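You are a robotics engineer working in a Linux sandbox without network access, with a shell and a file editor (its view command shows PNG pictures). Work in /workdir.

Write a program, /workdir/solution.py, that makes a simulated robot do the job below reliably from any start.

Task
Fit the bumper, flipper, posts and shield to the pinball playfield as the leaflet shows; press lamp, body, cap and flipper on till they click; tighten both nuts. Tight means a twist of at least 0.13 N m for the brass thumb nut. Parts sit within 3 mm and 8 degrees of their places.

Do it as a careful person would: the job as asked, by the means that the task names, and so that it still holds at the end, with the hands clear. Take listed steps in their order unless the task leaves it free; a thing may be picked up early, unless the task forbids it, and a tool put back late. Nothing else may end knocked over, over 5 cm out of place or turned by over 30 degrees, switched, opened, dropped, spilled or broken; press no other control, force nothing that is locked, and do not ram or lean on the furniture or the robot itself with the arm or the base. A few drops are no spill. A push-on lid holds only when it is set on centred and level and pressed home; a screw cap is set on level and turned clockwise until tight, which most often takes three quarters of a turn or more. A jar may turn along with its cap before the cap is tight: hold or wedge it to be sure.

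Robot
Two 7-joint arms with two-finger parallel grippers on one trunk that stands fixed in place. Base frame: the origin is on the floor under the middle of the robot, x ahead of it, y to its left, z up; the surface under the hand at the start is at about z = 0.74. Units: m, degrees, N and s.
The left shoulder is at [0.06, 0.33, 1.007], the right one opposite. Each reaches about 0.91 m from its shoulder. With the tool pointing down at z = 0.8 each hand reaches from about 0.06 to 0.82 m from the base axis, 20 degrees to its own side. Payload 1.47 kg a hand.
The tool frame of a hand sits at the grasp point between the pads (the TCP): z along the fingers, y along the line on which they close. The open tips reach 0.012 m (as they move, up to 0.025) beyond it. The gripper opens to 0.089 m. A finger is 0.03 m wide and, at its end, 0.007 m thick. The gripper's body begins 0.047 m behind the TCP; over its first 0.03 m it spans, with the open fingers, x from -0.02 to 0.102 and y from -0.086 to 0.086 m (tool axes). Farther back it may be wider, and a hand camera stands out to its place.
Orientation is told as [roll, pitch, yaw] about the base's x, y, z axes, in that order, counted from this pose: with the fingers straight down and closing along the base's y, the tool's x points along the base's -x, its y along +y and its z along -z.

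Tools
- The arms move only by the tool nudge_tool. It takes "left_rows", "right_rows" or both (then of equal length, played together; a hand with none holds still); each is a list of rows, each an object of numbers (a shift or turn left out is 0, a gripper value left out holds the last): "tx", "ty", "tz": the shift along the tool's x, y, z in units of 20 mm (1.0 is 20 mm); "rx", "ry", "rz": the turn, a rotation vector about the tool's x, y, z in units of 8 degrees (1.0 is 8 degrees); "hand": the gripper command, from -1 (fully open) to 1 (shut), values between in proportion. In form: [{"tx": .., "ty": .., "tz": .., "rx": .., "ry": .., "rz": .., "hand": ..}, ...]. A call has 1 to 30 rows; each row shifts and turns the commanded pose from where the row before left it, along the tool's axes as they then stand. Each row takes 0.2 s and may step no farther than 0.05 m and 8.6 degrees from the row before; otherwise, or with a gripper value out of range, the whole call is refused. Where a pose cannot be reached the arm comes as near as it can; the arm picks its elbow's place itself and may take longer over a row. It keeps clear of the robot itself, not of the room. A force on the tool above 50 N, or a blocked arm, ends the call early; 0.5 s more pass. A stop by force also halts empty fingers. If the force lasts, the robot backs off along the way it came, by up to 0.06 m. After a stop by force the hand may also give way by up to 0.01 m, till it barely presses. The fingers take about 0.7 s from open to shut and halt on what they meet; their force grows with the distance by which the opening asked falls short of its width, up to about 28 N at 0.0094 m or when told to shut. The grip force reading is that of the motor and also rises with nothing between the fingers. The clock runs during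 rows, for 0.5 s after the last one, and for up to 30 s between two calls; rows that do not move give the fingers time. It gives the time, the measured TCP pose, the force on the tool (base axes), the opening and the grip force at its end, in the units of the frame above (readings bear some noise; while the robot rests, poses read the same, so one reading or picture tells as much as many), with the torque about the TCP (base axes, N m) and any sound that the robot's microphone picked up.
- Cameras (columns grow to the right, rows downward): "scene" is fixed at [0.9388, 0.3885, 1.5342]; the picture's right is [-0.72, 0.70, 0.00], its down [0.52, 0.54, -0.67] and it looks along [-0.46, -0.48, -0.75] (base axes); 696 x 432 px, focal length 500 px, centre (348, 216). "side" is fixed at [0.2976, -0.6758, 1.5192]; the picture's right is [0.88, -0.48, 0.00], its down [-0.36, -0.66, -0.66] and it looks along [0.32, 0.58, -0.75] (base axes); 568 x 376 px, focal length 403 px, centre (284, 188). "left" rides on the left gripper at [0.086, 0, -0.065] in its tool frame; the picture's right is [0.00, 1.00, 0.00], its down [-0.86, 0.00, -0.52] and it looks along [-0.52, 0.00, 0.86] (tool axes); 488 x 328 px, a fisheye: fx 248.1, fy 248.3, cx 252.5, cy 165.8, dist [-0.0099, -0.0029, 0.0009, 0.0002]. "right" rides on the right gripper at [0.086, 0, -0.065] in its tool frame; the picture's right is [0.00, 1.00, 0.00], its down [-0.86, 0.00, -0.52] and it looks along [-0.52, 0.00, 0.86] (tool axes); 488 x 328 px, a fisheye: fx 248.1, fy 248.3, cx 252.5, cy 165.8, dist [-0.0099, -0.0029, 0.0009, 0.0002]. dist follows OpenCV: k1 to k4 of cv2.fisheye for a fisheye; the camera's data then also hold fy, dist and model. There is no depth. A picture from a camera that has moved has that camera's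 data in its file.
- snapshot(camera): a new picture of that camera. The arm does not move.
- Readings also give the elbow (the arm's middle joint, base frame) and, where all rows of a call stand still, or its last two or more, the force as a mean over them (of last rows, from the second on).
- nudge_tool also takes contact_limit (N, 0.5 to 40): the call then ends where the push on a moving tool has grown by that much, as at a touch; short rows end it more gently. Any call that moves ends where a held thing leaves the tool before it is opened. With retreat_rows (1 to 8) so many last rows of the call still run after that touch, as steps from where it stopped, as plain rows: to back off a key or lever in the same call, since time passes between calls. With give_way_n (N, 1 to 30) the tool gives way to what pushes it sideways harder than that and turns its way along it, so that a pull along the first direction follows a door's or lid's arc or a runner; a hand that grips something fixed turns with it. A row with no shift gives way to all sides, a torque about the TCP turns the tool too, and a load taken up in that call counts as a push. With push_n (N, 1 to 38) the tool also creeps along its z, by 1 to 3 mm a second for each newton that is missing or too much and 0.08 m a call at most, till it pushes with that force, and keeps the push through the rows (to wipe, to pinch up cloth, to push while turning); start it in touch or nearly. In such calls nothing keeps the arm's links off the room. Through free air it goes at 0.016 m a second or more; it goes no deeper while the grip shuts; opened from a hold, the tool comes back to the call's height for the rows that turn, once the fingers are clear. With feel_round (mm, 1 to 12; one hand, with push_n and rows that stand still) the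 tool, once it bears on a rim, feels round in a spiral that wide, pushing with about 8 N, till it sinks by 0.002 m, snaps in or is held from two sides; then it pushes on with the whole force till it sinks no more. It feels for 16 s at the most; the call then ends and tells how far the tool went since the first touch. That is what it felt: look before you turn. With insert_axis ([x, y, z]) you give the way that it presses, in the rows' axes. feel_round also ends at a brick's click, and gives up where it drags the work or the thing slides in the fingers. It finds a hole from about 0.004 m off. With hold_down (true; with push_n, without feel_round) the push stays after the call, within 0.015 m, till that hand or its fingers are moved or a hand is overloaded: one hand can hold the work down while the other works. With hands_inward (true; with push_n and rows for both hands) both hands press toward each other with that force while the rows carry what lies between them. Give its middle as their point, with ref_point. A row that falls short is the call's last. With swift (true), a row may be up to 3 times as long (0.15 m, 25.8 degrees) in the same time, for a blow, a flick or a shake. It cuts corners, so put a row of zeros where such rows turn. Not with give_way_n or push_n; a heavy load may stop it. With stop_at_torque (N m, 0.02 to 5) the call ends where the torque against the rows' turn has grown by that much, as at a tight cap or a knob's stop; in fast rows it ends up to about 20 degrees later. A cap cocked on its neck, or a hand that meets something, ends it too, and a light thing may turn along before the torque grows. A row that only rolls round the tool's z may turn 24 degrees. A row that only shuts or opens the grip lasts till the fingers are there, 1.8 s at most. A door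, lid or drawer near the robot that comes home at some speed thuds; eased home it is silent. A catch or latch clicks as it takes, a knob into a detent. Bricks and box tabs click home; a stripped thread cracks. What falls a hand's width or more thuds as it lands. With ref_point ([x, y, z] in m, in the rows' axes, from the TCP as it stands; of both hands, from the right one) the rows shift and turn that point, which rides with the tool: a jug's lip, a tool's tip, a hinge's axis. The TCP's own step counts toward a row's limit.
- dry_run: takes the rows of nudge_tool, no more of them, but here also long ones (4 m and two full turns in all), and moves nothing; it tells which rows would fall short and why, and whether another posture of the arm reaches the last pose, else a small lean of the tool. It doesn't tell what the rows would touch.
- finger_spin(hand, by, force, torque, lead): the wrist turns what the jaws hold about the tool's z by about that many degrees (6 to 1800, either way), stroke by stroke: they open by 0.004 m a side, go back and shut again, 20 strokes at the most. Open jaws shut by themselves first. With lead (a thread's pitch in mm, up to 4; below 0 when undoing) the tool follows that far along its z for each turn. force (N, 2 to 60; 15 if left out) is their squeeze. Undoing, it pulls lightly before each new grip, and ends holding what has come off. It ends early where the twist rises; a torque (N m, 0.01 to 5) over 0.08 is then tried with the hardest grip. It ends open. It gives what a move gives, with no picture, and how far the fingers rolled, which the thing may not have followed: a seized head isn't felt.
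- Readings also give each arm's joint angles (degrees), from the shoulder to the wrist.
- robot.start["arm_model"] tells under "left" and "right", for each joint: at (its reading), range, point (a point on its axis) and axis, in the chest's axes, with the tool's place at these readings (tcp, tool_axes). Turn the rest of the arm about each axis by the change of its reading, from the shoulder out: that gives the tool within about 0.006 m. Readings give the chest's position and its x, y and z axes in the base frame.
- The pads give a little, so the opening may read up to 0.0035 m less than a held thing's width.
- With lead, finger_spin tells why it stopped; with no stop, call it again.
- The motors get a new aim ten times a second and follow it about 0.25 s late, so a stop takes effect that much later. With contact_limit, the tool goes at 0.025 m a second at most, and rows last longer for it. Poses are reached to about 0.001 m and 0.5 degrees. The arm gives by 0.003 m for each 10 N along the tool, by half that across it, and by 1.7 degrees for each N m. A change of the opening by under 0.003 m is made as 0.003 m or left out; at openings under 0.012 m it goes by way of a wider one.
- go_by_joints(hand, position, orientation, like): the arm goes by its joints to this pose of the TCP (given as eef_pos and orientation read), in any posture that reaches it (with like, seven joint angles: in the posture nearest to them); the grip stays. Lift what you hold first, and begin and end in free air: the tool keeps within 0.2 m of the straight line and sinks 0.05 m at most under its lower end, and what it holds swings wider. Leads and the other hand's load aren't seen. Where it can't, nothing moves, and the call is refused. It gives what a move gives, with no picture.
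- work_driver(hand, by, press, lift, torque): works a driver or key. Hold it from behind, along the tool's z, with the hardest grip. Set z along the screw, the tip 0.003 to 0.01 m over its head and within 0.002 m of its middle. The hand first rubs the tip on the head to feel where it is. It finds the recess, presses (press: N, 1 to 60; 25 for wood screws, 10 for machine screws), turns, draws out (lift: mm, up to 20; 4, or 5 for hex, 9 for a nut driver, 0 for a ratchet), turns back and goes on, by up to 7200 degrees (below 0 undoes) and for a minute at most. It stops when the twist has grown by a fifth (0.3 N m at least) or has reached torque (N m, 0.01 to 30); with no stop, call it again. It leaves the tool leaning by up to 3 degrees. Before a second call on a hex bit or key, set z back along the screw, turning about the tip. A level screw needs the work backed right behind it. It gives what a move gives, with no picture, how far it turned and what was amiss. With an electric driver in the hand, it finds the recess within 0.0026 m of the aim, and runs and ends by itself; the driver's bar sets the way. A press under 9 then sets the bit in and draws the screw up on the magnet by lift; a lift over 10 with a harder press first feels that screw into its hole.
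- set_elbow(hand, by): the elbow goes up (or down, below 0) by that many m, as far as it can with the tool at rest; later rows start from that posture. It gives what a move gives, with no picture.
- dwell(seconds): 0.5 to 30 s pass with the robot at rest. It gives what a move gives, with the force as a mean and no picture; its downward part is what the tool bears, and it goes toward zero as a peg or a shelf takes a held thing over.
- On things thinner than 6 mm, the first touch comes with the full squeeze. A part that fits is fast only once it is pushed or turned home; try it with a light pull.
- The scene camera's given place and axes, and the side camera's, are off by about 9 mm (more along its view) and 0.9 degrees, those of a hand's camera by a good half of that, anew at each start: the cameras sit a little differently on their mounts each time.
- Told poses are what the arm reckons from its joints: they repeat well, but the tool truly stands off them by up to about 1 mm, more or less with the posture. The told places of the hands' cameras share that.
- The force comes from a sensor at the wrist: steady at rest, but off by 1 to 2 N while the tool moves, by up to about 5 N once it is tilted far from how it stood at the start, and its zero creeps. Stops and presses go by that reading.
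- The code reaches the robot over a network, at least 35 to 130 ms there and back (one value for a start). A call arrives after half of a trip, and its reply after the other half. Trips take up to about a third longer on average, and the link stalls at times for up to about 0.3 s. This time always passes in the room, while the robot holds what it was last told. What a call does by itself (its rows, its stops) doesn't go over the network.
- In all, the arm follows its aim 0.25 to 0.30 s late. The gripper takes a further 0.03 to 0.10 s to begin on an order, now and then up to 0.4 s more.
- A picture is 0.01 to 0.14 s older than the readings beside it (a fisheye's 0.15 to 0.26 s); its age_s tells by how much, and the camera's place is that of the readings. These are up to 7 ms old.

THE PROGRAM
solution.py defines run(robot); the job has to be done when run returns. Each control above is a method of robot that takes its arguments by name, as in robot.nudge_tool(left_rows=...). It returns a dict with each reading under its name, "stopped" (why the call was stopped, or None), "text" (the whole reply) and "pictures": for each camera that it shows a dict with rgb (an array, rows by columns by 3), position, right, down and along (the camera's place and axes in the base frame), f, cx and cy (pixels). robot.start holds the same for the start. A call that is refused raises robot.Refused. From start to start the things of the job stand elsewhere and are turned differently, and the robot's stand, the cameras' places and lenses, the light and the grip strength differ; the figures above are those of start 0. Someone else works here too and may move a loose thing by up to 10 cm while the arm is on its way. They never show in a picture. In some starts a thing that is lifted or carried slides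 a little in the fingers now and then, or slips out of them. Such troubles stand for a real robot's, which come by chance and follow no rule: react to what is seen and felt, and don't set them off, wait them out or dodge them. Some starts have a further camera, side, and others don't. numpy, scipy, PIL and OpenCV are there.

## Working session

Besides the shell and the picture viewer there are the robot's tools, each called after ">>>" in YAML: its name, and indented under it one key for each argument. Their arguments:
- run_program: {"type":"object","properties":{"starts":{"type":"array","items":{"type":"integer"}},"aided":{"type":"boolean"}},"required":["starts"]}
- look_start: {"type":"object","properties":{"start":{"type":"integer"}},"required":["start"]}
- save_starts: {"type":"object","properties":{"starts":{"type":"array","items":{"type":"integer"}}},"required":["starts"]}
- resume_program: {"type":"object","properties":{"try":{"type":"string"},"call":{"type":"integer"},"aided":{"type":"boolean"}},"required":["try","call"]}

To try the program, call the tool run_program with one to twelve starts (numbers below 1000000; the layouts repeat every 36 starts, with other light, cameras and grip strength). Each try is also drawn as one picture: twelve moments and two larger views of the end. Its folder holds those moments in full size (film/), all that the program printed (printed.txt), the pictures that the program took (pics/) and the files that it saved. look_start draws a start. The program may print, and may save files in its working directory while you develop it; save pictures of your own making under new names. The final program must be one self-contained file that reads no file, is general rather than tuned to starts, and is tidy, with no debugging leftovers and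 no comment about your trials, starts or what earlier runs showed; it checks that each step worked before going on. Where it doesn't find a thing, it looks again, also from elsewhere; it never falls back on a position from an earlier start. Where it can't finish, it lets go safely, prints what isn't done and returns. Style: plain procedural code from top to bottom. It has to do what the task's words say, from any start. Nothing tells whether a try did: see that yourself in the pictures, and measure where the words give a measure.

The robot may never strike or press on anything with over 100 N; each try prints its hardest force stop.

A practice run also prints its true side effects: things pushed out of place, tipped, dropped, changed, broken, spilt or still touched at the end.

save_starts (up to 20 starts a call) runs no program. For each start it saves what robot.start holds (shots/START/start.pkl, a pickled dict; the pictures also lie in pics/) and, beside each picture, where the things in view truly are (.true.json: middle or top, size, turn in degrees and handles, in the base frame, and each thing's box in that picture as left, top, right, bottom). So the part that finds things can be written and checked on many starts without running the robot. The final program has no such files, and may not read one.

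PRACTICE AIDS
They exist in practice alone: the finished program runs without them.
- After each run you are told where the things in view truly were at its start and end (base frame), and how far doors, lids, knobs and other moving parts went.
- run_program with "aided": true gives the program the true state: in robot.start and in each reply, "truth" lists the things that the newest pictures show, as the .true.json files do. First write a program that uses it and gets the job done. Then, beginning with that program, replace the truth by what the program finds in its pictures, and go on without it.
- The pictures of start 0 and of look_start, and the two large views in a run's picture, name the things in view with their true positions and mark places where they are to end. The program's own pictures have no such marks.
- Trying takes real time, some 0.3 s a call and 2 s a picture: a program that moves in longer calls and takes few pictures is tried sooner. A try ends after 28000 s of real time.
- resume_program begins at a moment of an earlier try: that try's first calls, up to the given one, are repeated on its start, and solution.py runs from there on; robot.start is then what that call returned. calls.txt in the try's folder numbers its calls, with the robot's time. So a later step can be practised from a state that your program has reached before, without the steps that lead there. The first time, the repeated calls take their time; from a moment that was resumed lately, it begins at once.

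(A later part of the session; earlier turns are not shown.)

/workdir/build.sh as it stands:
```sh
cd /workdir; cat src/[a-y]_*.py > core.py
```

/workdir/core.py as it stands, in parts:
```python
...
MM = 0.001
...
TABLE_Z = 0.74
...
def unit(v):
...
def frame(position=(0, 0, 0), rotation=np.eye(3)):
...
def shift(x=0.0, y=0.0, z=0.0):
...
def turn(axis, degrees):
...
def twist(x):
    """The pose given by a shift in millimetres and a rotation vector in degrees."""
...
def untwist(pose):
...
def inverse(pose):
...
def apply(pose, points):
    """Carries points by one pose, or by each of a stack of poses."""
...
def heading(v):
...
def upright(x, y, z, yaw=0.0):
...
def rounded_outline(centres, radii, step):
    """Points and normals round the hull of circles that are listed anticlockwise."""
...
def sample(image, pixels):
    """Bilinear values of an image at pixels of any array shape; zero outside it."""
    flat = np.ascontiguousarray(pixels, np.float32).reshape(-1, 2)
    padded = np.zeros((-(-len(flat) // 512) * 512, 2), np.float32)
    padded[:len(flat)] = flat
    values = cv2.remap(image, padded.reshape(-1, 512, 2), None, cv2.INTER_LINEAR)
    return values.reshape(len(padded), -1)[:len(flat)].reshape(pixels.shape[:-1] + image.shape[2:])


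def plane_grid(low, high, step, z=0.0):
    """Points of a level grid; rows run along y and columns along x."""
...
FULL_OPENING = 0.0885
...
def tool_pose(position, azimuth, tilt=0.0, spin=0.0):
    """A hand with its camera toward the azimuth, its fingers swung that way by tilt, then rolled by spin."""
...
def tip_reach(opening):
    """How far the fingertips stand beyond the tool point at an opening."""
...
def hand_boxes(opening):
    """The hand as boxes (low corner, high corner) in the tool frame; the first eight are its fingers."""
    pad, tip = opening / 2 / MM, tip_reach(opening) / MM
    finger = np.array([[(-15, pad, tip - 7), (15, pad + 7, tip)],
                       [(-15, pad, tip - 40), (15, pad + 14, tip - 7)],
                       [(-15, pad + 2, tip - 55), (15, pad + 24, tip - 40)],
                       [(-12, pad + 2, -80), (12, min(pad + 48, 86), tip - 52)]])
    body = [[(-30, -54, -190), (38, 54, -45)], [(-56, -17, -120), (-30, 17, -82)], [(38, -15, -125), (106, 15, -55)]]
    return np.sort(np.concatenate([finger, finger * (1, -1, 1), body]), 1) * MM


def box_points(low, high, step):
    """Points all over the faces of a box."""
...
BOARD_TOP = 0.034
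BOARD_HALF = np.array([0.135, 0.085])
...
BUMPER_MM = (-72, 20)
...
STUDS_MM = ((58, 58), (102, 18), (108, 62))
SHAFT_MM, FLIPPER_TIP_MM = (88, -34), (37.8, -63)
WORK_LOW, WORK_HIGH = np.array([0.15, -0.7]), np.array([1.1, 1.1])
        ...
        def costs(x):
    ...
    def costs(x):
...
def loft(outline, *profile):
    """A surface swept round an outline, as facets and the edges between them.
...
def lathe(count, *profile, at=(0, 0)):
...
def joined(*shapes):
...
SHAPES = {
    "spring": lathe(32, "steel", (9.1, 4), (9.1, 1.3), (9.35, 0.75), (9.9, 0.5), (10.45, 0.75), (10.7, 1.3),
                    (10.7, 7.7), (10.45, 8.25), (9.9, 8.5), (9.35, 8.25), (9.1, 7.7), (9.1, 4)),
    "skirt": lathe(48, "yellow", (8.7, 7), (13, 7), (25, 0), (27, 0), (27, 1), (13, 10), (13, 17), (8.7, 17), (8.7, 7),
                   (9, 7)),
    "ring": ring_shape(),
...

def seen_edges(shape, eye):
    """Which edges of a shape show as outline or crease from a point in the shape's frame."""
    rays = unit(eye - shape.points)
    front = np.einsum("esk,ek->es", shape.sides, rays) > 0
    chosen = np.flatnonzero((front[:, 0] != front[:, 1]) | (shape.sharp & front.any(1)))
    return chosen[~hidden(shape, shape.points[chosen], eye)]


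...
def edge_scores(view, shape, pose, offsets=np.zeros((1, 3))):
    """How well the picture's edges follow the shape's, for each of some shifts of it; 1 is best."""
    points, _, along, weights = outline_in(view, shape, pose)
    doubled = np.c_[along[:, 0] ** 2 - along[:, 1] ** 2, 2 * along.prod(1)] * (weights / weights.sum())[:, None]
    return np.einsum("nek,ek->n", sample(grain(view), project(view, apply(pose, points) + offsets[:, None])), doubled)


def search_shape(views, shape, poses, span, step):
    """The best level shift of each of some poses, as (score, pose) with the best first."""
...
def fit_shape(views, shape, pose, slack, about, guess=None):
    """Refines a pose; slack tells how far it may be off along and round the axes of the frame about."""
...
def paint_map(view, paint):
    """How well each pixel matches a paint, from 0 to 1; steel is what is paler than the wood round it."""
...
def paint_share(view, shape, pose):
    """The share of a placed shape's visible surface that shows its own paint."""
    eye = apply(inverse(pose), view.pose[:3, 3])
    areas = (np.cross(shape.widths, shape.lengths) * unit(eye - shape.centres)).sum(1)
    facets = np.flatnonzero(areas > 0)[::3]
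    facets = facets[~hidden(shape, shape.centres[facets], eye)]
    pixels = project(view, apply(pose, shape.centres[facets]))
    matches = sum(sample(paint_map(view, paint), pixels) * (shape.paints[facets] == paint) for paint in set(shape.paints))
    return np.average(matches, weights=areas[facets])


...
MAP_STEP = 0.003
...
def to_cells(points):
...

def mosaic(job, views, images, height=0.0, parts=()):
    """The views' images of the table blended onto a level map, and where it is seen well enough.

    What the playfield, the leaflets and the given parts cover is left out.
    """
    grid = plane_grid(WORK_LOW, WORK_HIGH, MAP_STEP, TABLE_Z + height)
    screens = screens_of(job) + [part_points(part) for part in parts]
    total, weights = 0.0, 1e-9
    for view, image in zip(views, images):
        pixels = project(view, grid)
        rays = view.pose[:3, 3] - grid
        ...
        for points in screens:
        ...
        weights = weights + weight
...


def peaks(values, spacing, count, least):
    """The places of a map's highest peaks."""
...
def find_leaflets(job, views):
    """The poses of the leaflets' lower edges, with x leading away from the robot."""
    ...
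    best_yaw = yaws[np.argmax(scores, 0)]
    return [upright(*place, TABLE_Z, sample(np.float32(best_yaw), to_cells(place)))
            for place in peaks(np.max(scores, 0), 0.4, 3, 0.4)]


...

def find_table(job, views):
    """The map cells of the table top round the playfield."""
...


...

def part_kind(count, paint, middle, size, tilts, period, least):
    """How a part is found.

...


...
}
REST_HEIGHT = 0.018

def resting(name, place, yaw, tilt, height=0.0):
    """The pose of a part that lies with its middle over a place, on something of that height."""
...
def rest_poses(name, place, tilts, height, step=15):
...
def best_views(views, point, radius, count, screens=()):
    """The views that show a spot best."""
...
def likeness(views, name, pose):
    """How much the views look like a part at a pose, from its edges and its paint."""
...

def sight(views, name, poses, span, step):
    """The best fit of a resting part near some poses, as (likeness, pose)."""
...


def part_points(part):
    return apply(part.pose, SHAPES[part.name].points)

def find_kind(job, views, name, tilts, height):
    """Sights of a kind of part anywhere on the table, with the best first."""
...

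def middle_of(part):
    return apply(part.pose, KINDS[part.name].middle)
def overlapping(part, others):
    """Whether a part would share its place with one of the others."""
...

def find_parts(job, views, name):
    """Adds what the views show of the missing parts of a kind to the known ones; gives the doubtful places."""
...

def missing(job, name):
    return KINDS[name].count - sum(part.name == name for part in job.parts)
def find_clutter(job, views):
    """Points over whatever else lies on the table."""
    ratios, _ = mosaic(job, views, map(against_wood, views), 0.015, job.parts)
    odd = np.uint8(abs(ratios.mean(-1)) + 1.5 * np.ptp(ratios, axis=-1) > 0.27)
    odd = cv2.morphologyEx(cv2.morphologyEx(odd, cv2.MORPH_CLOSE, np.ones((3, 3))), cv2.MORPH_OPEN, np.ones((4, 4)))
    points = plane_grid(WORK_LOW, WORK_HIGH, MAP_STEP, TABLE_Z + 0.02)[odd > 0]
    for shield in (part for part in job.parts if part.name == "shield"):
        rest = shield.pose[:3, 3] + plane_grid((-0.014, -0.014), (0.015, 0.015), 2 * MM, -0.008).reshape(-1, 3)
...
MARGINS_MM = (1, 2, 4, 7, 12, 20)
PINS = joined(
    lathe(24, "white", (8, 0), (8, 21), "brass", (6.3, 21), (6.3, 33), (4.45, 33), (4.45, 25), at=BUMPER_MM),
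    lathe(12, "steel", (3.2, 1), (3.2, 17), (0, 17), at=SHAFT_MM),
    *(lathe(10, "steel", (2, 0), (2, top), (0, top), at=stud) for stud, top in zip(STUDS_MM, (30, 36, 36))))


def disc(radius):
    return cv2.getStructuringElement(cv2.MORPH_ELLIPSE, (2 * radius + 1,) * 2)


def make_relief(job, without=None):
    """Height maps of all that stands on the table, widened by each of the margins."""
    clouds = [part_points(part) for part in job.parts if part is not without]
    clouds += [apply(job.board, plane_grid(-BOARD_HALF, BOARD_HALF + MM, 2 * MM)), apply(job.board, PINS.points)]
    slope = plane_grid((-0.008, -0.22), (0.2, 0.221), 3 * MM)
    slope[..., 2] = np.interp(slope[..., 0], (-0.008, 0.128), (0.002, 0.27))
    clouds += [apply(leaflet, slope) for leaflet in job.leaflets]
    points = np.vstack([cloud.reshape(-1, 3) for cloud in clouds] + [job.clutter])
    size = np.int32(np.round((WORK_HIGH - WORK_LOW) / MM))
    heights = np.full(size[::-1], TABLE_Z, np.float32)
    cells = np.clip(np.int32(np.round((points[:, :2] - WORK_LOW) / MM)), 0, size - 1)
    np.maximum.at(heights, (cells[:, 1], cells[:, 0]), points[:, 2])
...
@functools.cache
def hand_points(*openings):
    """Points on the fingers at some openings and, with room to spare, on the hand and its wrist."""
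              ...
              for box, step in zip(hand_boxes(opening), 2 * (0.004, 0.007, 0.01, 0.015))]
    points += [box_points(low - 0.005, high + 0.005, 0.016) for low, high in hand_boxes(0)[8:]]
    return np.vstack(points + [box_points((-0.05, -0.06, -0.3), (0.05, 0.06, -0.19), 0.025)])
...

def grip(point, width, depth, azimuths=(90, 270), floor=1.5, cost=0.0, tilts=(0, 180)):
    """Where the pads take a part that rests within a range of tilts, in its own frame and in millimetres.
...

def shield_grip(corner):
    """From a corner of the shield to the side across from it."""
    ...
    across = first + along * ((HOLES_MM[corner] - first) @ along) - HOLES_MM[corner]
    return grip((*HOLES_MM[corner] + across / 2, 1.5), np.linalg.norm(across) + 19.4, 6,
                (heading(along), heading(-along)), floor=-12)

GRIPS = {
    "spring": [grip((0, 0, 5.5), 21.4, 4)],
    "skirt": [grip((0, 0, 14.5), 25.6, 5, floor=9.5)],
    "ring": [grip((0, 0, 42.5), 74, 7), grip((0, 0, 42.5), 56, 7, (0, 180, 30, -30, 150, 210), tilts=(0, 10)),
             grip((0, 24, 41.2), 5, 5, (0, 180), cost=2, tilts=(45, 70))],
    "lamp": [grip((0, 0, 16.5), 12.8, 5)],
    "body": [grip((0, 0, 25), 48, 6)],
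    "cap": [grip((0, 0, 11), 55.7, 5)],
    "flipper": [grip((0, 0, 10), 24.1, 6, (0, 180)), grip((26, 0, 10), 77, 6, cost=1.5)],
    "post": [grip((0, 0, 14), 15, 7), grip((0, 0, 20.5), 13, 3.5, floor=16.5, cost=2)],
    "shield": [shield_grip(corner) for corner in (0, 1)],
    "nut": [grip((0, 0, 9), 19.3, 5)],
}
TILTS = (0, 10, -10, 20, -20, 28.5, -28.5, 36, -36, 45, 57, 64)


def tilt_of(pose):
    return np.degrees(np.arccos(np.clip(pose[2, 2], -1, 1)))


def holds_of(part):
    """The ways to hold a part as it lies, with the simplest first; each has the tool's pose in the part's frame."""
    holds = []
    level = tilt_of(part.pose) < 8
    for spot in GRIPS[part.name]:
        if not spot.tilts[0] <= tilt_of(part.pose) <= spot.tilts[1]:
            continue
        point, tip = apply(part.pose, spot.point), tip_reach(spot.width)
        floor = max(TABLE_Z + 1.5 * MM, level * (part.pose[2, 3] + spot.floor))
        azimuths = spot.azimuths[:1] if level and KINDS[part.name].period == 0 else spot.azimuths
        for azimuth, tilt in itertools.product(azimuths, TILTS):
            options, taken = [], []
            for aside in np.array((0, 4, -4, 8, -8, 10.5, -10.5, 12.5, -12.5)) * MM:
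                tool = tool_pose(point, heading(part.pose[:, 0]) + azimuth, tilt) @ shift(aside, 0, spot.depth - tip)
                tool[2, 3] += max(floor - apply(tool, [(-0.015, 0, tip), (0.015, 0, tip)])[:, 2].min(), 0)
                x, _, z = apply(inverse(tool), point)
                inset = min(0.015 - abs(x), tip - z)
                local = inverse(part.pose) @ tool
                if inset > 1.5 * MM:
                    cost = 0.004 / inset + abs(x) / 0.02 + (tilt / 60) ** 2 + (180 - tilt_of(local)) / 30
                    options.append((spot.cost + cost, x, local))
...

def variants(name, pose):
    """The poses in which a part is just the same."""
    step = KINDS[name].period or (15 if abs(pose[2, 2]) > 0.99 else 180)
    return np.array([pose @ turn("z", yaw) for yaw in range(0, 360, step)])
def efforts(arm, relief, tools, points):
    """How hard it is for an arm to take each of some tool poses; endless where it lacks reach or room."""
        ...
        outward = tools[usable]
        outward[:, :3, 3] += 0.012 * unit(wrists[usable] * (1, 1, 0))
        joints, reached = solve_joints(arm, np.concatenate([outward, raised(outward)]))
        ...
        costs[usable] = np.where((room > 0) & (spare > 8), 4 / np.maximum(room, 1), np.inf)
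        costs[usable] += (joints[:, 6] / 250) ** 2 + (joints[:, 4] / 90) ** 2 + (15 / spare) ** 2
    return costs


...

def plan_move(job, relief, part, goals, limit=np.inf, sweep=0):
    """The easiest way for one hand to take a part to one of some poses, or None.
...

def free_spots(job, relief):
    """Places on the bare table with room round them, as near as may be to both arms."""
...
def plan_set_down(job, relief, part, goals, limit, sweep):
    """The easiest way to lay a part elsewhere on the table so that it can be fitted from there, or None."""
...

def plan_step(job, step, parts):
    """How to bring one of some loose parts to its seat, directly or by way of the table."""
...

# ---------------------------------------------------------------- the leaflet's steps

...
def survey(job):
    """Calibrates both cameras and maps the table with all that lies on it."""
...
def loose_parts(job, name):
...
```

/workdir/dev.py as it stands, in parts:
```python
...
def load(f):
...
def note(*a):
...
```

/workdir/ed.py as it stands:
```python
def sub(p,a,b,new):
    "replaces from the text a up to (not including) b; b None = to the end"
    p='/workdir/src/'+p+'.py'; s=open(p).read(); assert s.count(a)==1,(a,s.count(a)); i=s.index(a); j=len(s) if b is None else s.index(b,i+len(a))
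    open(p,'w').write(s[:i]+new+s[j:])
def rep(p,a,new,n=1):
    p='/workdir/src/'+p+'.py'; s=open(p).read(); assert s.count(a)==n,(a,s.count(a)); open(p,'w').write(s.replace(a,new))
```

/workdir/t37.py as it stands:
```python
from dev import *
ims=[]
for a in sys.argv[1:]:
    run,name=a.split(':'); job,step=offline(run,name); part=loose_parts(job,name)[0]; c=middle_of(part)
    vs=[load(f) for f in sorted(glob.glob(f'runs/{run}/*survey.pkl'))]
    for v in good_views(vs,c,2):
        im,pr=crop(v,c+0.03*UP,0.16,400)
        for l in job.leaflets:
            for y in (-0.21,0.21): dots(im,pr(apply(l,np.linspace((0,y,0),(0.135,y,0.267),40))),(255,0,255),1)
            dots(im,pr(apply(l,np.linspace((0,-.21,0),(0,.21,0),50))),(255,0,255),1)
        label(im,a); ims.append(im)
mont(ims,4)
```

View /workdir/v/m.png

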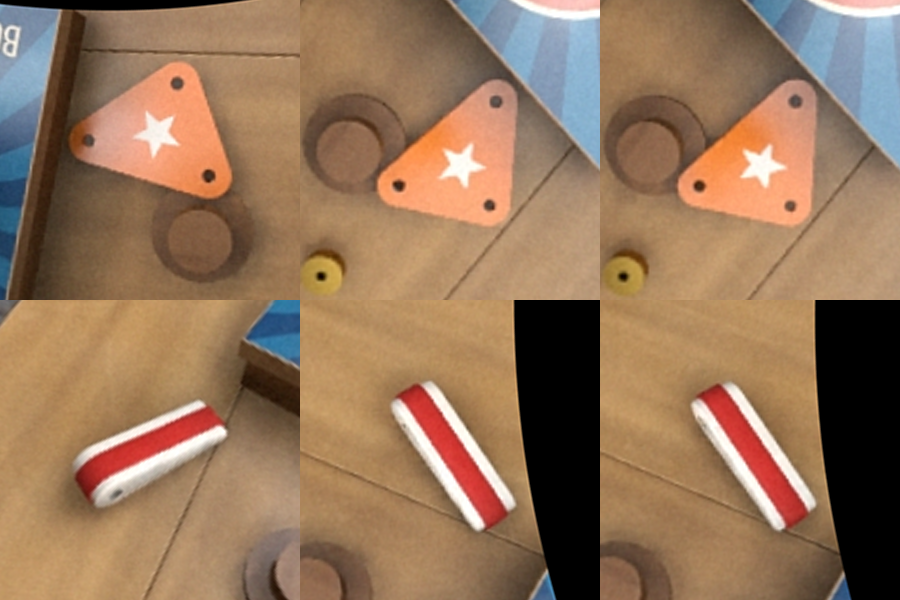

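```bash
cd /workdir && cp -r src src_v1 && python3 - <<'E'
from ed import *
# ---- arm
rep('b_arm','min(pad + 48, 86), tip - 52)','min(pad + 47, 86), tip - 54)')
# ---- shapes
rep('e_shapes','''def seen_edges(''','''PINS = joined(
    lathe(24, "white", (8, 0), (8, 21), "brass", (6.3, 21), (6.3, 33), (4.45, 33), (4.45, 25), at=BUMPER_MM),
    lathe(12, "steel", (3.2, 1), (3.2, 17), (0, 17), at=SHAFT_MM),
    *(lathe(10, "steel", (2, 0), (2, top), (0, top), at=stud) for stud, top in zip(STUDS_MM, (30, 36, 36))))
LEAFLET = loft(rounded_outline(((0, -210), (297, -210), (297, 210), (0, 210)), (0.1,) * 4, 8),
               "white", (0, -1), (0, 0), (-2, 0))
LEAFLET_SLOPE = turn("y", -63.2)


def screened(shape, pose, others):
    """The shape with the facets of other placed shapes added, which then hide some of it."""
    shape = SimpleNamespace(**vars(shape))
    for other, place in others:
        local = inverse(pose) @ place
        shape.centres = np.r_[shape.centres, apply(local, other.centres)]
        for key in ("normals", "widths", "lengths"):
            vars(shape)[key] = np.r_[vars(shape)[key], vars(other)[key] @ local[:3, :3].T]
    return shape


def seen_edges(''')
rep('e_shapes','}\n\n\nPINS','}\nPINS')
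rep('e_shapes','(weights / weights.sum())','(weights / (weights.sum() + 1e-9))')
sub('g_room','PINS = joined(','\n\ndef disc','')
# ---- finding
rep('f_find','facets = np.flatnonzero(areas > 0)[::3]','facets = np.flatnonzero(areas[:len(shape.paints)] > 0)[::3]')
rep('f_find','return np.average(matches, weights=areas[facets])','return matches @ areas[facets] / (areas[facets].sum() + 1e-12)')
rep('a_base','np.zeros((-(-len(flat) // 512) * 512, 2)','np.zeros(((len(flat) // 512 + 1) * 512, 2)')
sub('f_find','def mosaic(','    total, weights = 0.0','''def mosaic(job, views, images, height=0.0, screens=None):
    """The views' images of the table blended onto a level map, and where it is seen well enough.

    What the screens cover is left out.
    """
    grid = plane_grid(WORK_LOW, WORK_HIGH, MAP_STEP, TABLE_Z + height)
    screens = screens_of(job) + [part_points(part) for part in job.parts] if screens is None else screens
''')
sub('f_find','    return [upright(*place, TABLE_Z, sample(np.float32(best_yaw)','def find_table','''    leaflets = []
    for place in peaks(np.max(scores, 0), 0.4, 3, 0.4):
        pose = upright(*place, TABLE_Z, sample(np.float32(best_yaw), to_cells(place)))
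        near = [view for y in (-0.21, 0.21) for view in best_views(views, apply(pose, (0, y, 0)), 0.04, 3)]
        poses = [pose @ turn("z", yaw) @ LEAFLET_SLOPE for yaw in np.arange(-5, 5.1, 0.5)]
        leaflets.append(search_shape(near, LEAFLET, poses, 0.018, 0.0015)[0][1] @ inverse(LEAFLET_SLOPE))
    return leaflets


def screens_of(job):
    """The corners of the playfield's plate, of its two rails and of the leaflets."""
    x, y = BOARD_HALF + 0.002
    boxes = [((-x, -y, -0.013), (x, y, 0))] + [((end * x, -y, -BOARD_TOP), (end * (x - 0.016), y, 0)) for end in (-1, 1)]
    wedge = [(x, y, z) for y in (-0.213, 0.213) for x, z in ((-0.004, 0), (0.135, 0.267), (0.195, 0))]
    return [apply(job.board, box_points(*box, 1)) for box in boxes] + [apply(leaflet, wedge) for leaflet in job.leaflets]


def off_board(board, points):
    """How far points lie outside the playfield's outline; below zero inside it."""
    return (abs(apply(inverse(board), points)[..., :2]) - BOARD_HALF).max(-1)


''')
sub('f_find','def part_kind(','REST_HEIGHT =','''def part_kind(count, paint, middle, size, tilts, fallen, period, least):
    """How a part is found.

    Its paint shows over a size round its middle. It is laid out at one of the tilts and may fall to the others.
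    It looks the same after a turn by the period (0: round), and a sight scores at least so much.
    """
    return SimpleNamespace(count=count, paint=paint, middle=np.array(middle) * MM, size=size * MM,
                           tilts=tilts, fallen=fallen, period=period, least=least)


KINDS = {
    "cap": part_kind(1, "red", (0, 0, 16), 56, (0,), (180,), 0, 0.4),
    "skirt": part_kind(1, "yellow", (0, 0, 7), 54, (0,), (180, 131), 0, 0.4),
    "shield": part_kind(1, "orange", (0, 0, 3), 56, (0,), (180,), 360, 0.4),
    "body": part_kind(1, "steel", (0, 0, 24), 48, (0,), (55, 90, 180), 0, 0.4),
    "flipper": part_kind(1, "steel", (22, 0, 20), 30, (0,), (90, -90, 180), 360, 0.4),
    "post": part_kind(3, "green", (0, 0, 15), 17, (0,), (90, 180), 0, 0.2),
    "nut": part_kind(2, "brass", (0, 0, 10), 20, (0,), (90, 180), 0, 0.3),
    "lamp": part_kind(1, "amber", (0, 0, 17), 14, (90,), (), 0, 0.2),
    "ring": part_kind(1, "steel", (0, 0, 42), 56, (57, 36, 0), (180,), 180, 0.2),
    "spring": part_kind(1, "steel", (0, 0, 5), 22, (0,), (90,), 0, 0.2),
}
''')
sub('f_find','def sight(','def part_points','''def sight(views, name, poses, span, step, leaning=False):
    """The best fit of a resting part near some poses, as (likeness, pose); if asked, it may lean on something."""
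    shape, fits = SHAPES[name], []
    for _, pose in search_shape(views[:2], shape, poses, span, step)[:4]:
        spin = 10 if KINDS[name].period or abs(pose[2, 2]) < 0.9 else 0.1
        about = upright(*apply(pose, KINDS[name].middle), heading(pose[:, 0]))
        _, pose = fit_shape(views, shape, pose, (4, 4, 0.1, 2 if name == "ring" else 0.1, 0.1, spin), about)
        fits.append((likeness(views, name, pose), pose))
    for score, pose in sorted(fits, key=lambda fit: -fit[0])[:2 * leaning]:
        for size in (1.0, 0.5) * int(0.04 < score < 0.65):
            about = upright(*apply(pose, KINDS[name].middle), heading(pose[:, 0]))
            changes = itertools.product((0,), (0,), (-3, 0, 3, 6, 9), (-10, 0, 10), (-10, 0, 10), (0,))
            leans = [about @ twist(size * np.array(change)) @ inverse(about) @ pose for change in changes]
            pose = search_shape(views, shape, leans, 0.006 * size, 0.001)[0][1]
            _, pose = fit_shape(views, shape, pose, (3, 3, 3, 6, 6, 6), about)
            fits.append((likeness(views, name, pose) - 0.07, pose))
    score, pose = max(fits, key=lambda fit: fit[0])
    if KINDS[name].period == 0 and abs(pose[2, 2]) < 0.99:
        pose = pose @ turn("z", heading(pose[2, :2]) - 90)
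    return score, pose


''')
sub('f_find','def find_kind(','def middle_of','''def find_kind(job, views, name, height, astray):
    """Sights of a kind of part that lies at a height over the table; one that is astray may lie any way up."""
    kind = KINDS[name]
    thin = name == "ring"
    level = apply(resting(name, np.zeros(2), 0, kind.tilts[0], height), kind.middle)[2]
    screens = screens_of(job)[3 * (height == BOARD_TOP):]
    paint, _ = mosaic(job, views, (paint_map(view, kind.paint) for view in views), level - TABLE_Z,
                      screens + [part_points(part) for part in job.parts])
    if height == BOARD_TOP:
        paint *= off_board(job.board, plane_grid(WORK_LOW, WORK_HIGH, MAP_STEP)) < 0
    paint = cv2.morphologyEx(paint, cv2.MORPH_TOPHAT, np.ones((7 if thin else int(kind.size / MAP_STEP) + 3,) * 2))
    width = 0.35 * kind.size / MAP_STEP
    blobs = cv2.GaussianBlur(paint, (0, 0), width) - 0.8 * cv2.GaussianBlur(paint, (0, 0), 2.2 * width)
    found = []
    for place in peaks(blobs, max(0.6 * kind.size, 0.025), kind.count + 7, max(0.005, 0.15 * blobs.max())):
        near = best_views(views, np.r_[place, level], 0.5 * kind.size, 3, screens)
        span = 0.036 if thin else 0.002 + 0.35 * kind.size + 0.004 * astray
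        poses = rest_poses(name, place, kind.tilts + kind.fallen * astray, height)
        found.append(sight(near, name, poses, span, min(0.002, span / 9), (astray or thin) and len(near) > 1))
        if sum(score > 0.5 for score, _ in found) >= missing(job, name) + 2 * (kind.count > 1):
            break
    return found


''')
sub('f_find','def find_parts(','def missing','''def find_parts(job, views, name, astray=False, caution=0.0):
    """Adds what the views show of the missing parts of a kind to the known ones; gives the doubtful places."""
    heights = {REST_HEIGHT * (name == "shield"), *(0.0, BOARD_TOP) * astray}
    sights = [found for height in heights for found in find_kind(job, views, name, height, astray)]
    doubtful = []
    for score, pose in sorted(sights, key=lambda found: -found[0]):
        part = SimpleNamespace(name=name, pose=pose)
        if missing(job, name) and score > 0.07 and not overlapping(part, job.parts):
            (job.parts if score > KINDS[name].least + caution else doubtful).append(part)
            if len(doubtful) < 3: note("   doubt" if doubtful else "   found", name, round(score, 2), middle_of(part), round(tilt_of(pose))) #dev
    return [middle_of(part) for part in doubtful]


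''')
rep('f_find','0.015, job.parts)','0.015)')
rep('f_find','''    points = plane_grid(WORK_LOW, WORK_HIGH, MAP_STEP, TABLE_Z + 0.02)[odd > 0]
''','''    for outline in cv2.findContours(odd, cv2.RETR_EXTERNAL, cv2.CHAIN_APPROX_SIMPLE)[0]:
        box = cv2.minAreaRect(outline)
        if min(box[1]) * MAP_STEP < 0.06:
            cv2.fillConvexPoly(odd, np.int32(cv2.boxPoints(box).round()), 1)
    points = plane_grid(WORK_LOW, WORK_HIGH, MAP_STEP, TABLE_Z + 0.019)[odd > 0]
    points = points[off_board(job.board, points) > 0.008]
    for part in job.parts:
        points = points[KDTree(part_points(part)[:, :2]).query(points[:, :2])[0] > 0.003]
''')
rep('g_room','''plane_grid((-0.008, -0.22), (0.2, 0.221), 3 * MM)
    slope[..., 2] = np.interp(slope[..., 0], (-0.008, 0.128), (0.002, 0.27))''','''plane_grid((-0.003, -0.2115), (0.2, 0.212), 3 * MM)
    slope[..., 2] = np.interp(slope[..., 0], (-0.003, 0.128), (0.002, 0.27))''')
E
./build.sh; cat > t40.py <<'E'
from dev import *
import builtins; builtins.note=print
for d in sys.argv[1:]:
    job,_=offline(d); vs=[load(f) for f in sorted(glob.glob(f'runs/{d}/*survey.pkl'))]; parts=job.parts; job.parts=[]; old=job.leaflets; job.leaflets=[]; table=job.table; job.table=np.ones_like(table)
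    t=time.time(); job.leaflets=find_leaflets(job,vs); job.table=table; job.parts=parts; job.clutter=find_clutter(job,vs)
    print(d,[(untwist(inverse(a)@b)[[0,1,5]].round(1),round(heading(b[:,0]),1)) for a,b in zip(old,job.leaflets)],round(time.time()-t))
    pickle.dump((job.leaflets,job.clutter),open(f'runs/{d}/room.pk','wb'))
E
cat >> dev.py <<'E'
_offline=offline
def offline(run,name=None,k=0):
    job,step=_offline(run,name,k); job.misses=getattr(job,'misses',[])
    if os.path.exists(f'/workdir/runs/{run}/room.pk'): job.leaflets,job.clutter=pickle.load(open(f'/workdir/runs/{run}/room.pk','rb'))
    return job,step
E
(python3 t40.py $(cd runs; ls -d 020_*) > /tmp/a.txt &  python3 t40.py $(cd runs; ls -d 018_* 015_*) > /tmp/b.txt; wait); cat /tmp/a.txt | sed -E "s/ +/ /g; s/array|np.float64//g"; python3 t37.py 020_start16:ring 020_start20:spring; cp v/m.png v/m2.png;  python3 t36.py 020_start16:ring 020_start14:ring 020_start20:spring 020_start21:ring
```

```text
020_start14 [(([ 2.8, 1.8, -0. ]), (-6.0)), (([ 2.3, -13.3, 0.5]), (-9.5))] 3
020_start15 [(([ 0.9, -13.5, -0. ]), (-4.0)), (([-1.5, -1.5, 0.5]), (0.5))] 3
020_start16 [(([ 0. , 0. , -0.5]), (13.5)), (([-0.4, 4.7, 0. ]), (14.0))] 2
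020_start17 [(([ 3.1, 1.4, -0.5]), (1.5)), (([ 3.2, -5.9, 0.5]), (-1.5))] 3
020_start18 [(([ 0.1, -1.5, 1. ]), (-3.0)), (([-1.4, -3.1, -0.5]), (-2.5))] 3
020_start19 [(([ 0.7, -9.1, -0.5]), (-14.5)), (([-0.4, -4.7, -0.5]), (-14.5))] 4
020_start20 [(([ 1.5, -0.1, 0.5]), (2.5)), (([0. , 0. , 0.5]), (6.5))] 3
020_start21 [(([ 1.4, -1.6, 0.5]), (2.5)), (([ 0.7, -4.7, -0.5]), (9.5))] 4
020_start22 [(([ 1.5, -0.1, 0. ]), (4.0)), (([0. , 0. , 1.5]), (-2.5))] 4
020_start23 [(([ 0.4, -13.6, 1. ]), (-7.0)), (([ 1.2, -4.3, 1. ]), (-15.0))] 3
020_start24 [(([ 2.6, 3.4, -0.5]), (-8.5)), (([ 1.5, -4.5, 0. ]), (0.0))] 3
020_start25 [(([ 0.2, -1.5, 0.5]), (-7.5)), (([ 1.3, 1.6, -1. ]), (-7.0))] 3
```

View /workdir/v/m2.png

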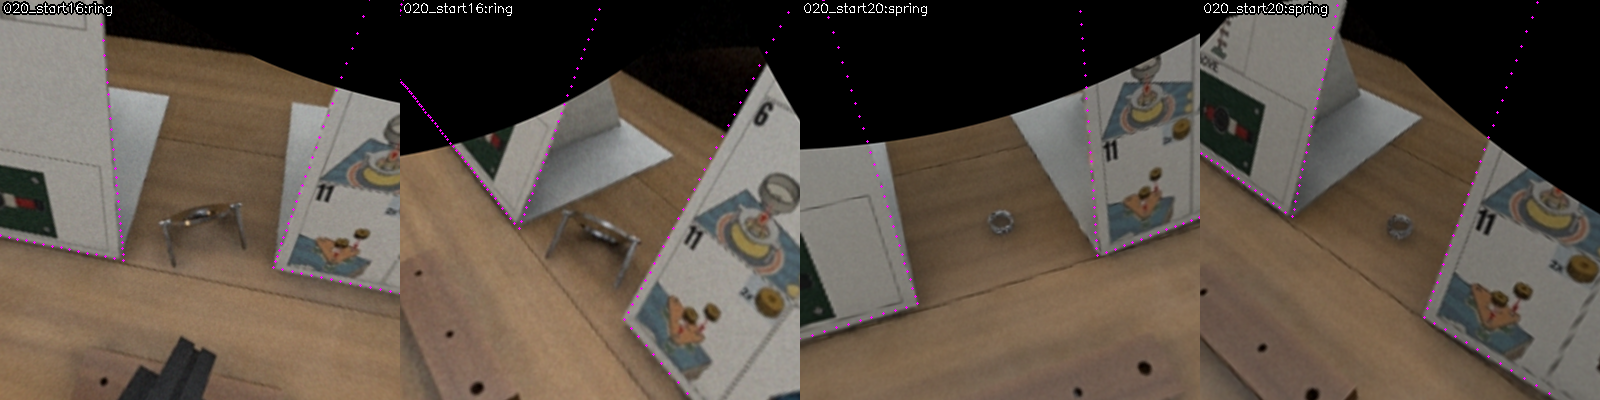

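View /workdir/v/m.png

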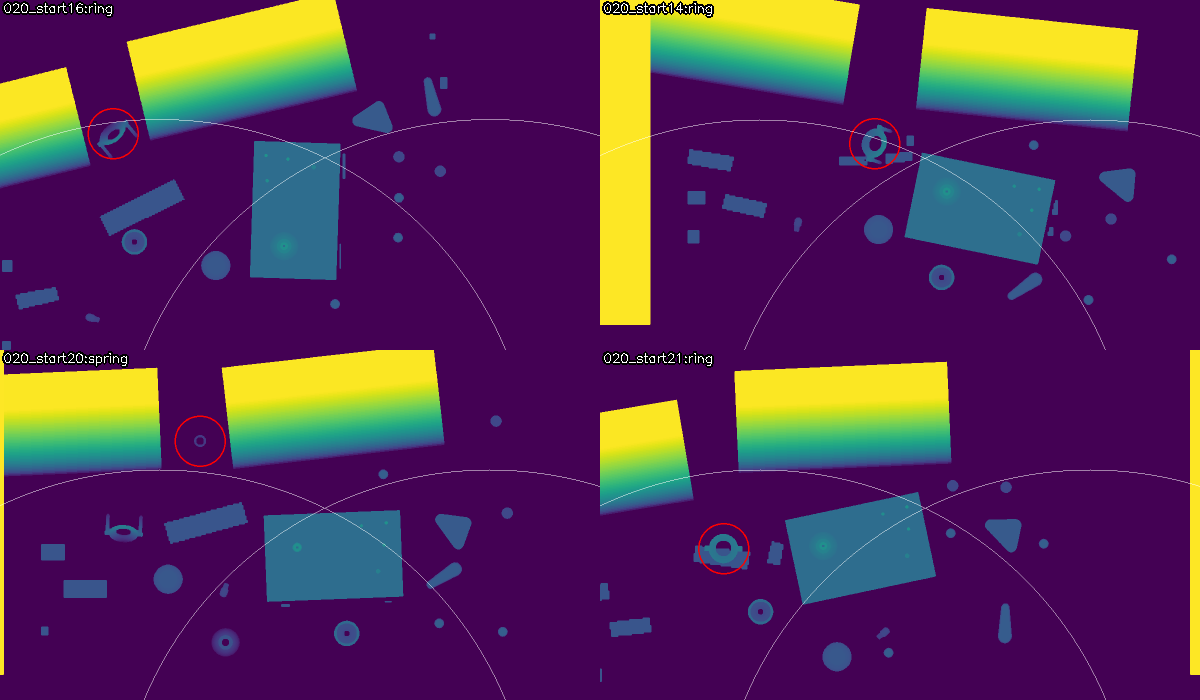

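```bash
cd /workdir && python3 - <<'E'
from ed import *
sub('f_find','        box = cv2.minAreaRect(outline)','    points = plane_grid(WORK_LOW, WORK_HIGH, MAP_STEP, TABLE_Z + 0.019)','''        if min(cv2.minAreaRect(outline)[1]) * MAP_STEP < 0.06:
            mirrored = np.int32(np.round(2 * np.array(cv2.minEnclosingCircle(outline)[0]))) - outline
            cv2.fillConvexPoly(odd, cv2.convexHull(np.r_[outline, mirrored]), 1)
''')
rep('f_find','''    points = points[off_board(job.board, points) > 0.008]
''','')
rep('f_find','''    odd = np.uint8(abs(ratios.mean(-1)) + 1.5 * np.ptp(ratios, axis=-1) > 0.27)
''','''    grid = plane_grid(WORK_LOW, WORK_HIGH, MAP_STEP, TABLE_Z + 0.019)
    odd = np.uint8((abs(ratios.mean(-1)) + 1.5 * np.ptp(ratios, axis=-1) > 0.27) & (off_board(job.board, grid) > 0.016))
''')
rep('f_find','points = plane_grid(WORK_LOW, WORK_HIGH, MAP_STEP, TABLE_Z + 0.019)[odd > 0]','points = grid[odd > 0]')
rep('g_room','def hand_points(*openings):','def hand_points(*openings, spare=0.005):')
rep('g_room','box_points(low - 0.005, high + 0.005, 0.016)','box_points(low - spare, high + spare, 0.016)')
sub('h_plan','def grip(','def shield_grip','''def grip(point, width, depth, azimuths=(90, 270), floor=1.5, cost=0.0, tilts=(0, 180), rough=False):
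    """Where the pads take a part that rests within a range of tilts, in its own frame and in millimetres.

    The tips reach a depth past the point and stay above the floor; the camera faces one of the azimuths.
    A rough grip is only good for fetching the part out into the open.
    """
    return SimpleNamespace(point=np.array(point) * MM, width=width * MM, depth=depth * MM, azimuths=azimuths,
                           floor=floor * MM, cost=cost, tilts=tilts, rough=rough)


''')
rep('h_plan','across / 2, 1.5), np.linalg.norm(across) + 19.4, 6,','across / 2, 4), np.linalg.norm(across) + 19.4, 8.5,')
sub('h_plan','GRIPS = {','def variants','''GRIPS = {
    "spring": [grip((0, 0, 5.5), 21.4, 4)],
    "skirt": [grip((0, 0, 14.5), 25.6, 5, floor=9.5, tilts=(0, 20)), grip((0, 0, 0.5), 54, 6, tilts=(100, 180))],
    "ring": [grip((0, 0, 42.5), 74, 7, tilts=(0, 150)), grip((0, 0, 42.5), 56, 7, (0, 180, 30, -30, 150, 210), tilts=(0, 10)),
             grip((0, 0, 22), 71, 8, tilts=(150, 180)),
             *(grip((0, y, 41.2), 5, 6, (0, 180), tilts=(25, 100), rough=True) for y in (24, -24)),
             *(grip((x, 0, 20), 4.4, 5, rough=True) for x in (33, -33))],
    "lamp": [grip((0, 0, 16.5), 12.8, 5), grip((0, 0, 13), 26, 5, (0, 180), rough=True)],
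    "body": [grip((0, 0, 25), 48, 6)],
    "cap": [grip((0, 0, 11), 55.7, 5)],
    "flipper": [grip((0, 0, 10), 24.1, 6, (0, 180)), grip((26, 0, 10), 77, 6, cost=1.5),
                *(grip((x, 0, 13), 25 - 0.19 * x, 6, (0, 180), rough=True) for x in (8, 28))],
    "post": [grip((0, 0, 14), 15, 7), grip((0, 0, 20.5), 13, 3.5, floor=16.5, cost=2, tilts=(0, 10))],
    "shield": [shield_grip(corner) for corner in range(3)],
    "nut": [grip((0, 0, 9), 19.3, 5, tilts=(0, 150)), grip((0, 0, 6.5), 19.3, 5, tilts=(150, 180))],
}
TILTS = (0, 10, -10, 20, -20, 28.5, -28.5, 36, -36, 45, 57, 64)


def tilt_of(pose):
    return np.degrees(np.arccos(np.clip(pose[2, 2], -1, 1)))


def fingers_fit(points, opening):
    """Whether the fingers stay clear of some points in the tool frame."""
    boxes = hand_boxes(opening)[[0, 1, 4, 5], :, None]
    return not ((points > boxes[:, 0] - 2 * MM) & (points < boxes[:, 1] + 2 * MM)).all(-1).any()


def holds_at(part, spot, hand, rough):
    """The holds with the pads on a spot of a part and the hand turned a given way."""
    point, tip = apply(part.pose, spot.point), tip_reach(spot.width)
    floor = max(TABLE_Z + 1.5 * MM, (tilt_of(part.pose) < 8) * (part.pose[2, 3] + spot.floor))
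    lowest = 0.015 * abs(hand[2, 0]) + (spot.width / 2 + 0.014) * abs(hand[2, 1])
    options, taken, holds = [], [], []
    for aside in np.array((0, 4, -4, 8, -8, 10.5, -10.5, 12.5, -12.5)) * MM:
        tool = frame(point) @ hand @ shift(aside, 0, spot.depth - tip)
        tool[2, 3] += max(floor + lowest - apply(tool, (0, 0, tip))[2], 0)
        x, y, z = apply(inverse(tool), point)
        inset = min(0.015 - abs(x), tip - z)
        local = inverse(part.pose) @ tool @ shift(y=y)
        if inset > 1.5 * MM:
            cost = 0.004 / inset + abs(x) / 0.02 + (3 - tilt_of(hand) / 60) ** 2 + (0 if rough else 6 - tilt_of(local) / 30)
            options.append((spot.cost + cost, x, local))
    for cost, x, local in sorted(options, key=lambda option: option[0]):
        if all(abs(x - other) > 6 * MM for other in taken):
            taken.append(x)
            for extra, play in enumerate((0.014, 0.007, 0.026)[:2 + rough]):
                opening = min(spot.width + play, FULL_OPENING)
                holds.append(SimpleNamespace(tool=local, point=spot.point, width=spot.width, opening=opening,
                                             cost=cost + extra, rough=rough))
    return holds


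def holds_of(part, rough=False):
    """The ways to hold a part as it lies, with the simplest first; each has the tool's pose in the part's frame."""
    holds = []
    standing = KINDS[part.name].period == 0 and abs(part.pose[2, 2]) > 0.99
    slants = (0, 15, -15, 30, -30, 45, -45) if rough and not standing else (0,)
    for spot in GRIPS[part.name]:
        if spot.rough > rough or not spot.tilts[0] <= tilt_of(part.pose) <= spot.tilts[1]:
            continue
        for azimuth, skew, roll, tilt in itertools.product(spot.azimuths[:1 if standing else None], slants, slants, TILTS):
            slant = np.hypot(skew, 1.3 * roll)
            if spot.width * np.sin(np.radians(slant)) < 0.02:
                hand = tool_pose((0, 0, 0), heading(part.pose[:, 0]) + azimuth + skew, tilt) @ turn("x", roll)
                for hold in holds_at(part, spot, hand, rough):
                    hold.cost += (slant / 25) ** 2
                    holds.append(hold)
    return sorted(holds, key=lambda hold: hold.cost)


''')
rep('h_plan','def variants(name, pose):','def variants(name, pose, step=15):')
rep('h_plan','or (15 if abs','or (step if abs')
rep('h_plan','+= 0.012 * unit(wrists','+= 0.008 * unit(wrists')
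rep('h_plan',''' + (15 / spare) ** 2
''',''' + (15 / spare) ** 2
        costs[usable] += np.clip(2.5 - joints[:, 5] / 10, 0, 3)
''')
sub('h_plan','def plan_move(','def free_spots','''def failed_before(job, tools):
    """What it costs to try again tool poses like those that have failed."""
    return sum(5 * (np.linalg.norm((tools - miss) * (1, 1, 1, 12), axis=(1, 2)) < 0.6) for miss in job.misses)


def plan_move(job, relief, part, goals, limit=np.inf, sweep=0, rough=False):
    """The easiest way for one hand to take a part to one of some poses, or None.

    The goals may be a function of the hold. At the goal the hand must be free to go round by the sweep.
    """
    best = None
    starts = variants(part.name, part.pose, 5 if rough else 15) if abs(part.pose[2, 2]) > 0.99 else part.pose[None]
    for hold, arm in itertools.product(holds_of(part, rough), job.arms.values()):
        if hold.cost + 0.5 > limit:
            break
        points = hand_points(hold.width, hold.opening, spare=0.001 if rough else 0.005)
        first = hold.cost + efforts(arm, relief, starts @ hold.tool, points) + failed_before(job, starts @ hold.tool)
        if min(first) + 0.25 >= limit or rough and not fingers_fit(apply(inverse(hold.tool), SHAPES[part.name].points), hold.opening):
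            continue
        ends = goals(hold) if callable(goals) else goals
        second = maximum_filter1d(efforts(arm, relief, ends @ hold.tool, points), sweep // 15 + 1, mode="wrap")
        second += failed_before(job, ends @ hold.tool)
        if min(first) + min(second) < limit:
            limit = min(first) + min(second)
            best = SimpleNamespace(arm=arm, part=part, hold=hold, start=starts[np.argmin(first)], relief=relief,
                                   goal=ends[np.argmin(second)], cost=limit, direct=not callable(goals))
    return best


''')
sub('h_plan','def plan_step(','# ---------------------------------------------------------------- the leaflet','''def laid_poses(part, spots, tilt, hold):
    """Poses on the table for a held part that is tipped round the line between the pads to a tilt."""
    axis = (part.pose @ hold.tool)[:3, 1] * (tilt_of(part.pose) - tilt)
    pose = min((twist((0, 0, 0, *way * axis)) @ part.pose for way in (1, -1)), key=tilt_of)
    points = apply(pose, SHAPES[part.name].points)
    pose = shift(*-points[:, :2].mean(0), -points[:, 2].min()) @ pose
    return np.array([upright(*spot, TABLE_Z + MM, yaw) for spot in spots for yaw in range(0, 360, 30)]) @ pose


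def plan_step(job, step, parts):
    """How to bring one of some loose parts to its seat.

    That is done directly if it can be, or else by way of the table, where a part is righted or brought within reach.
    """
    goals = variants(step.name, job.board @ step.seat @ shift(z=step.drop))
    choices = [(make_relief(job, part), part) for part in parts]
    ready = [(relief, part) for relief, part in choices if tilt_of(part.pose) < 110 and abs(part.pose[2, 0]) < 0.15]
    for sweep in (90, 30) if step.name == "nut" else (0,):
        plans = [plan_move(job, relief, part, goals, np.inf, sweep) for relief, part in ready
                 if tilt_of(part.pose) < KINDS[part.name].tilts[0] + 20]
        plan = min(filter(None, plans), key=lambda plan: plan.cost, default=None)
        for relief, part in ready:
            plan = plan or plan_set_down(job, relief, part, goals, np.inf, sweep)
        if plan:
            return plan
    for (relief, part), rough in itertools.product(choices, (False, True)):
        tilt = tilt_of(part.pose) if rough else 90 if 90 in KINDS[part.name].fallen else TOPPLING_TILT
        if rough or tilt_of(part.pose) > 110:
            ends = functools.partial(laid_poses, part, free_spots(job, relief), tilt)
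            plan = plan or plan_move(job, relief, part, ends, rough=rough)
    return plan


''')
rep('h_plan','TILTS = (0, 10, -10, 20, -20, 28.5, -28.5, 36, -36, 45, 57, 64)\n','TILTS = (0, 10, -10, 20, -20, 28.5, -28.5, 36, -36, 45, 57, 64)\nTOPPLING_TILT = 68\n')
E
./build.sh; cat > t41.py <<'E'
from dev import *
def desc(pl):
    if pl is None: return 'NONE'
    f=lambda a:f"az{heading(a[:,0]):.0f} t{np.degrees(np.arcsin(a[2,0])):.0f} r{np.degrees(np.arcsin(a[2,1])):.0f}"
    return f"{'direct' if pl.direct else 'rough' if pl.hold.rough else 'stage'} {pl.arm.name[0]} c{pl.cost:.1f} w{pl.hold.width*1e3:.0f}/{pl.hold.opening*1e3:.0f} skew{(heading(pl.start[:,0])-heading((pl.start@pl.hold.tool)[:,1])+45)%90-45:.0f} {f(pl.start@pl.hold.tool)} -> {f(pl.goal@pl.hold.tool)} tilt {tilt_of(pl.goal):.0f}"
if __name__=='__main__':
  for a in sys.argv[1:]:
    run,name=a.split(':'); job,step=offline(run,name); t=time.time()
    print(a,desc(plan_step(job,step,loose_parts(job,name))),f'{time.time()-t:.0f}s',flush=True)
E
(python3 t41.py 020_start16:ring 020_start19:lamp 020_start20:spring 018_start4:shield 018_start7:cap 020_start23:ring > /tmp/a.txt & python3 t41.py 018_start11:lamp 018_start13:lamp 018_start12:flipper 018_start8:ring 020_start24:ring 020_start14:ring 020_start21:ring; wait; cat /tmp/a.txt)
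```

```text
018_start11:lamp stage l c6.4 w13/27 skew-0 az-99 t-10 r0 -> az45 t-10 r0 tilt 90 7s
018_start13:lamp rough r c2.7 w26/40 skew0 az30 t29 r0 -> az90 t29 r0 tilt 90 5s
018_start12:flipper rough r c2.5 w23/37 skew15 az-134 t-36 r0 -> az16 t-36 r0 tilt 0 4s
018_start8:ring rough l c3.4 w5/19 skew15 az-1 t45 r0 -> az-1 t45 r0 tilt 57 6s
020_start24:ring direct l c4.7 w74/88 skew0 az24 t10 r0 -> az-178 t-47 r0 tilt 0 0s
020_start14:ring stage r c5.1 w74/88 skew0 az72 t45 r0 -> az45 t23 r0 tilt 57 4s
020_start21:ring direct l c1.1 w74/88 skew-0 az-1 t5 r-0 -> az12 t2 r-0 tilt 0 0s
020_start16:ring rough l c2.3 w5/19 skew3 az130 t10 r15 -> az10 t10 r15 tilt 57 5s
020_start19:lamp rough l c2.8 w26/40 skew0 az-15 t29 r0 -> az-15 t29 r0 tilt 90 6s
020_start20:spring direct l c9.3 w21/35 skew-0 az-15 t36 r0 -> az77 t36 r0 tilt 0 0s
018_start4:shield NONE 15s
018_start7:cap direct r c5.5 w56/70 skew-0 az30 t29 r-0 -> az57 t28 r-0 tilt 0 0s
020_start23:ring rough l c1.6 w5/19 skew0 az10 t29 r0 -> az-20 t29 r0 tilt 57 4s
```

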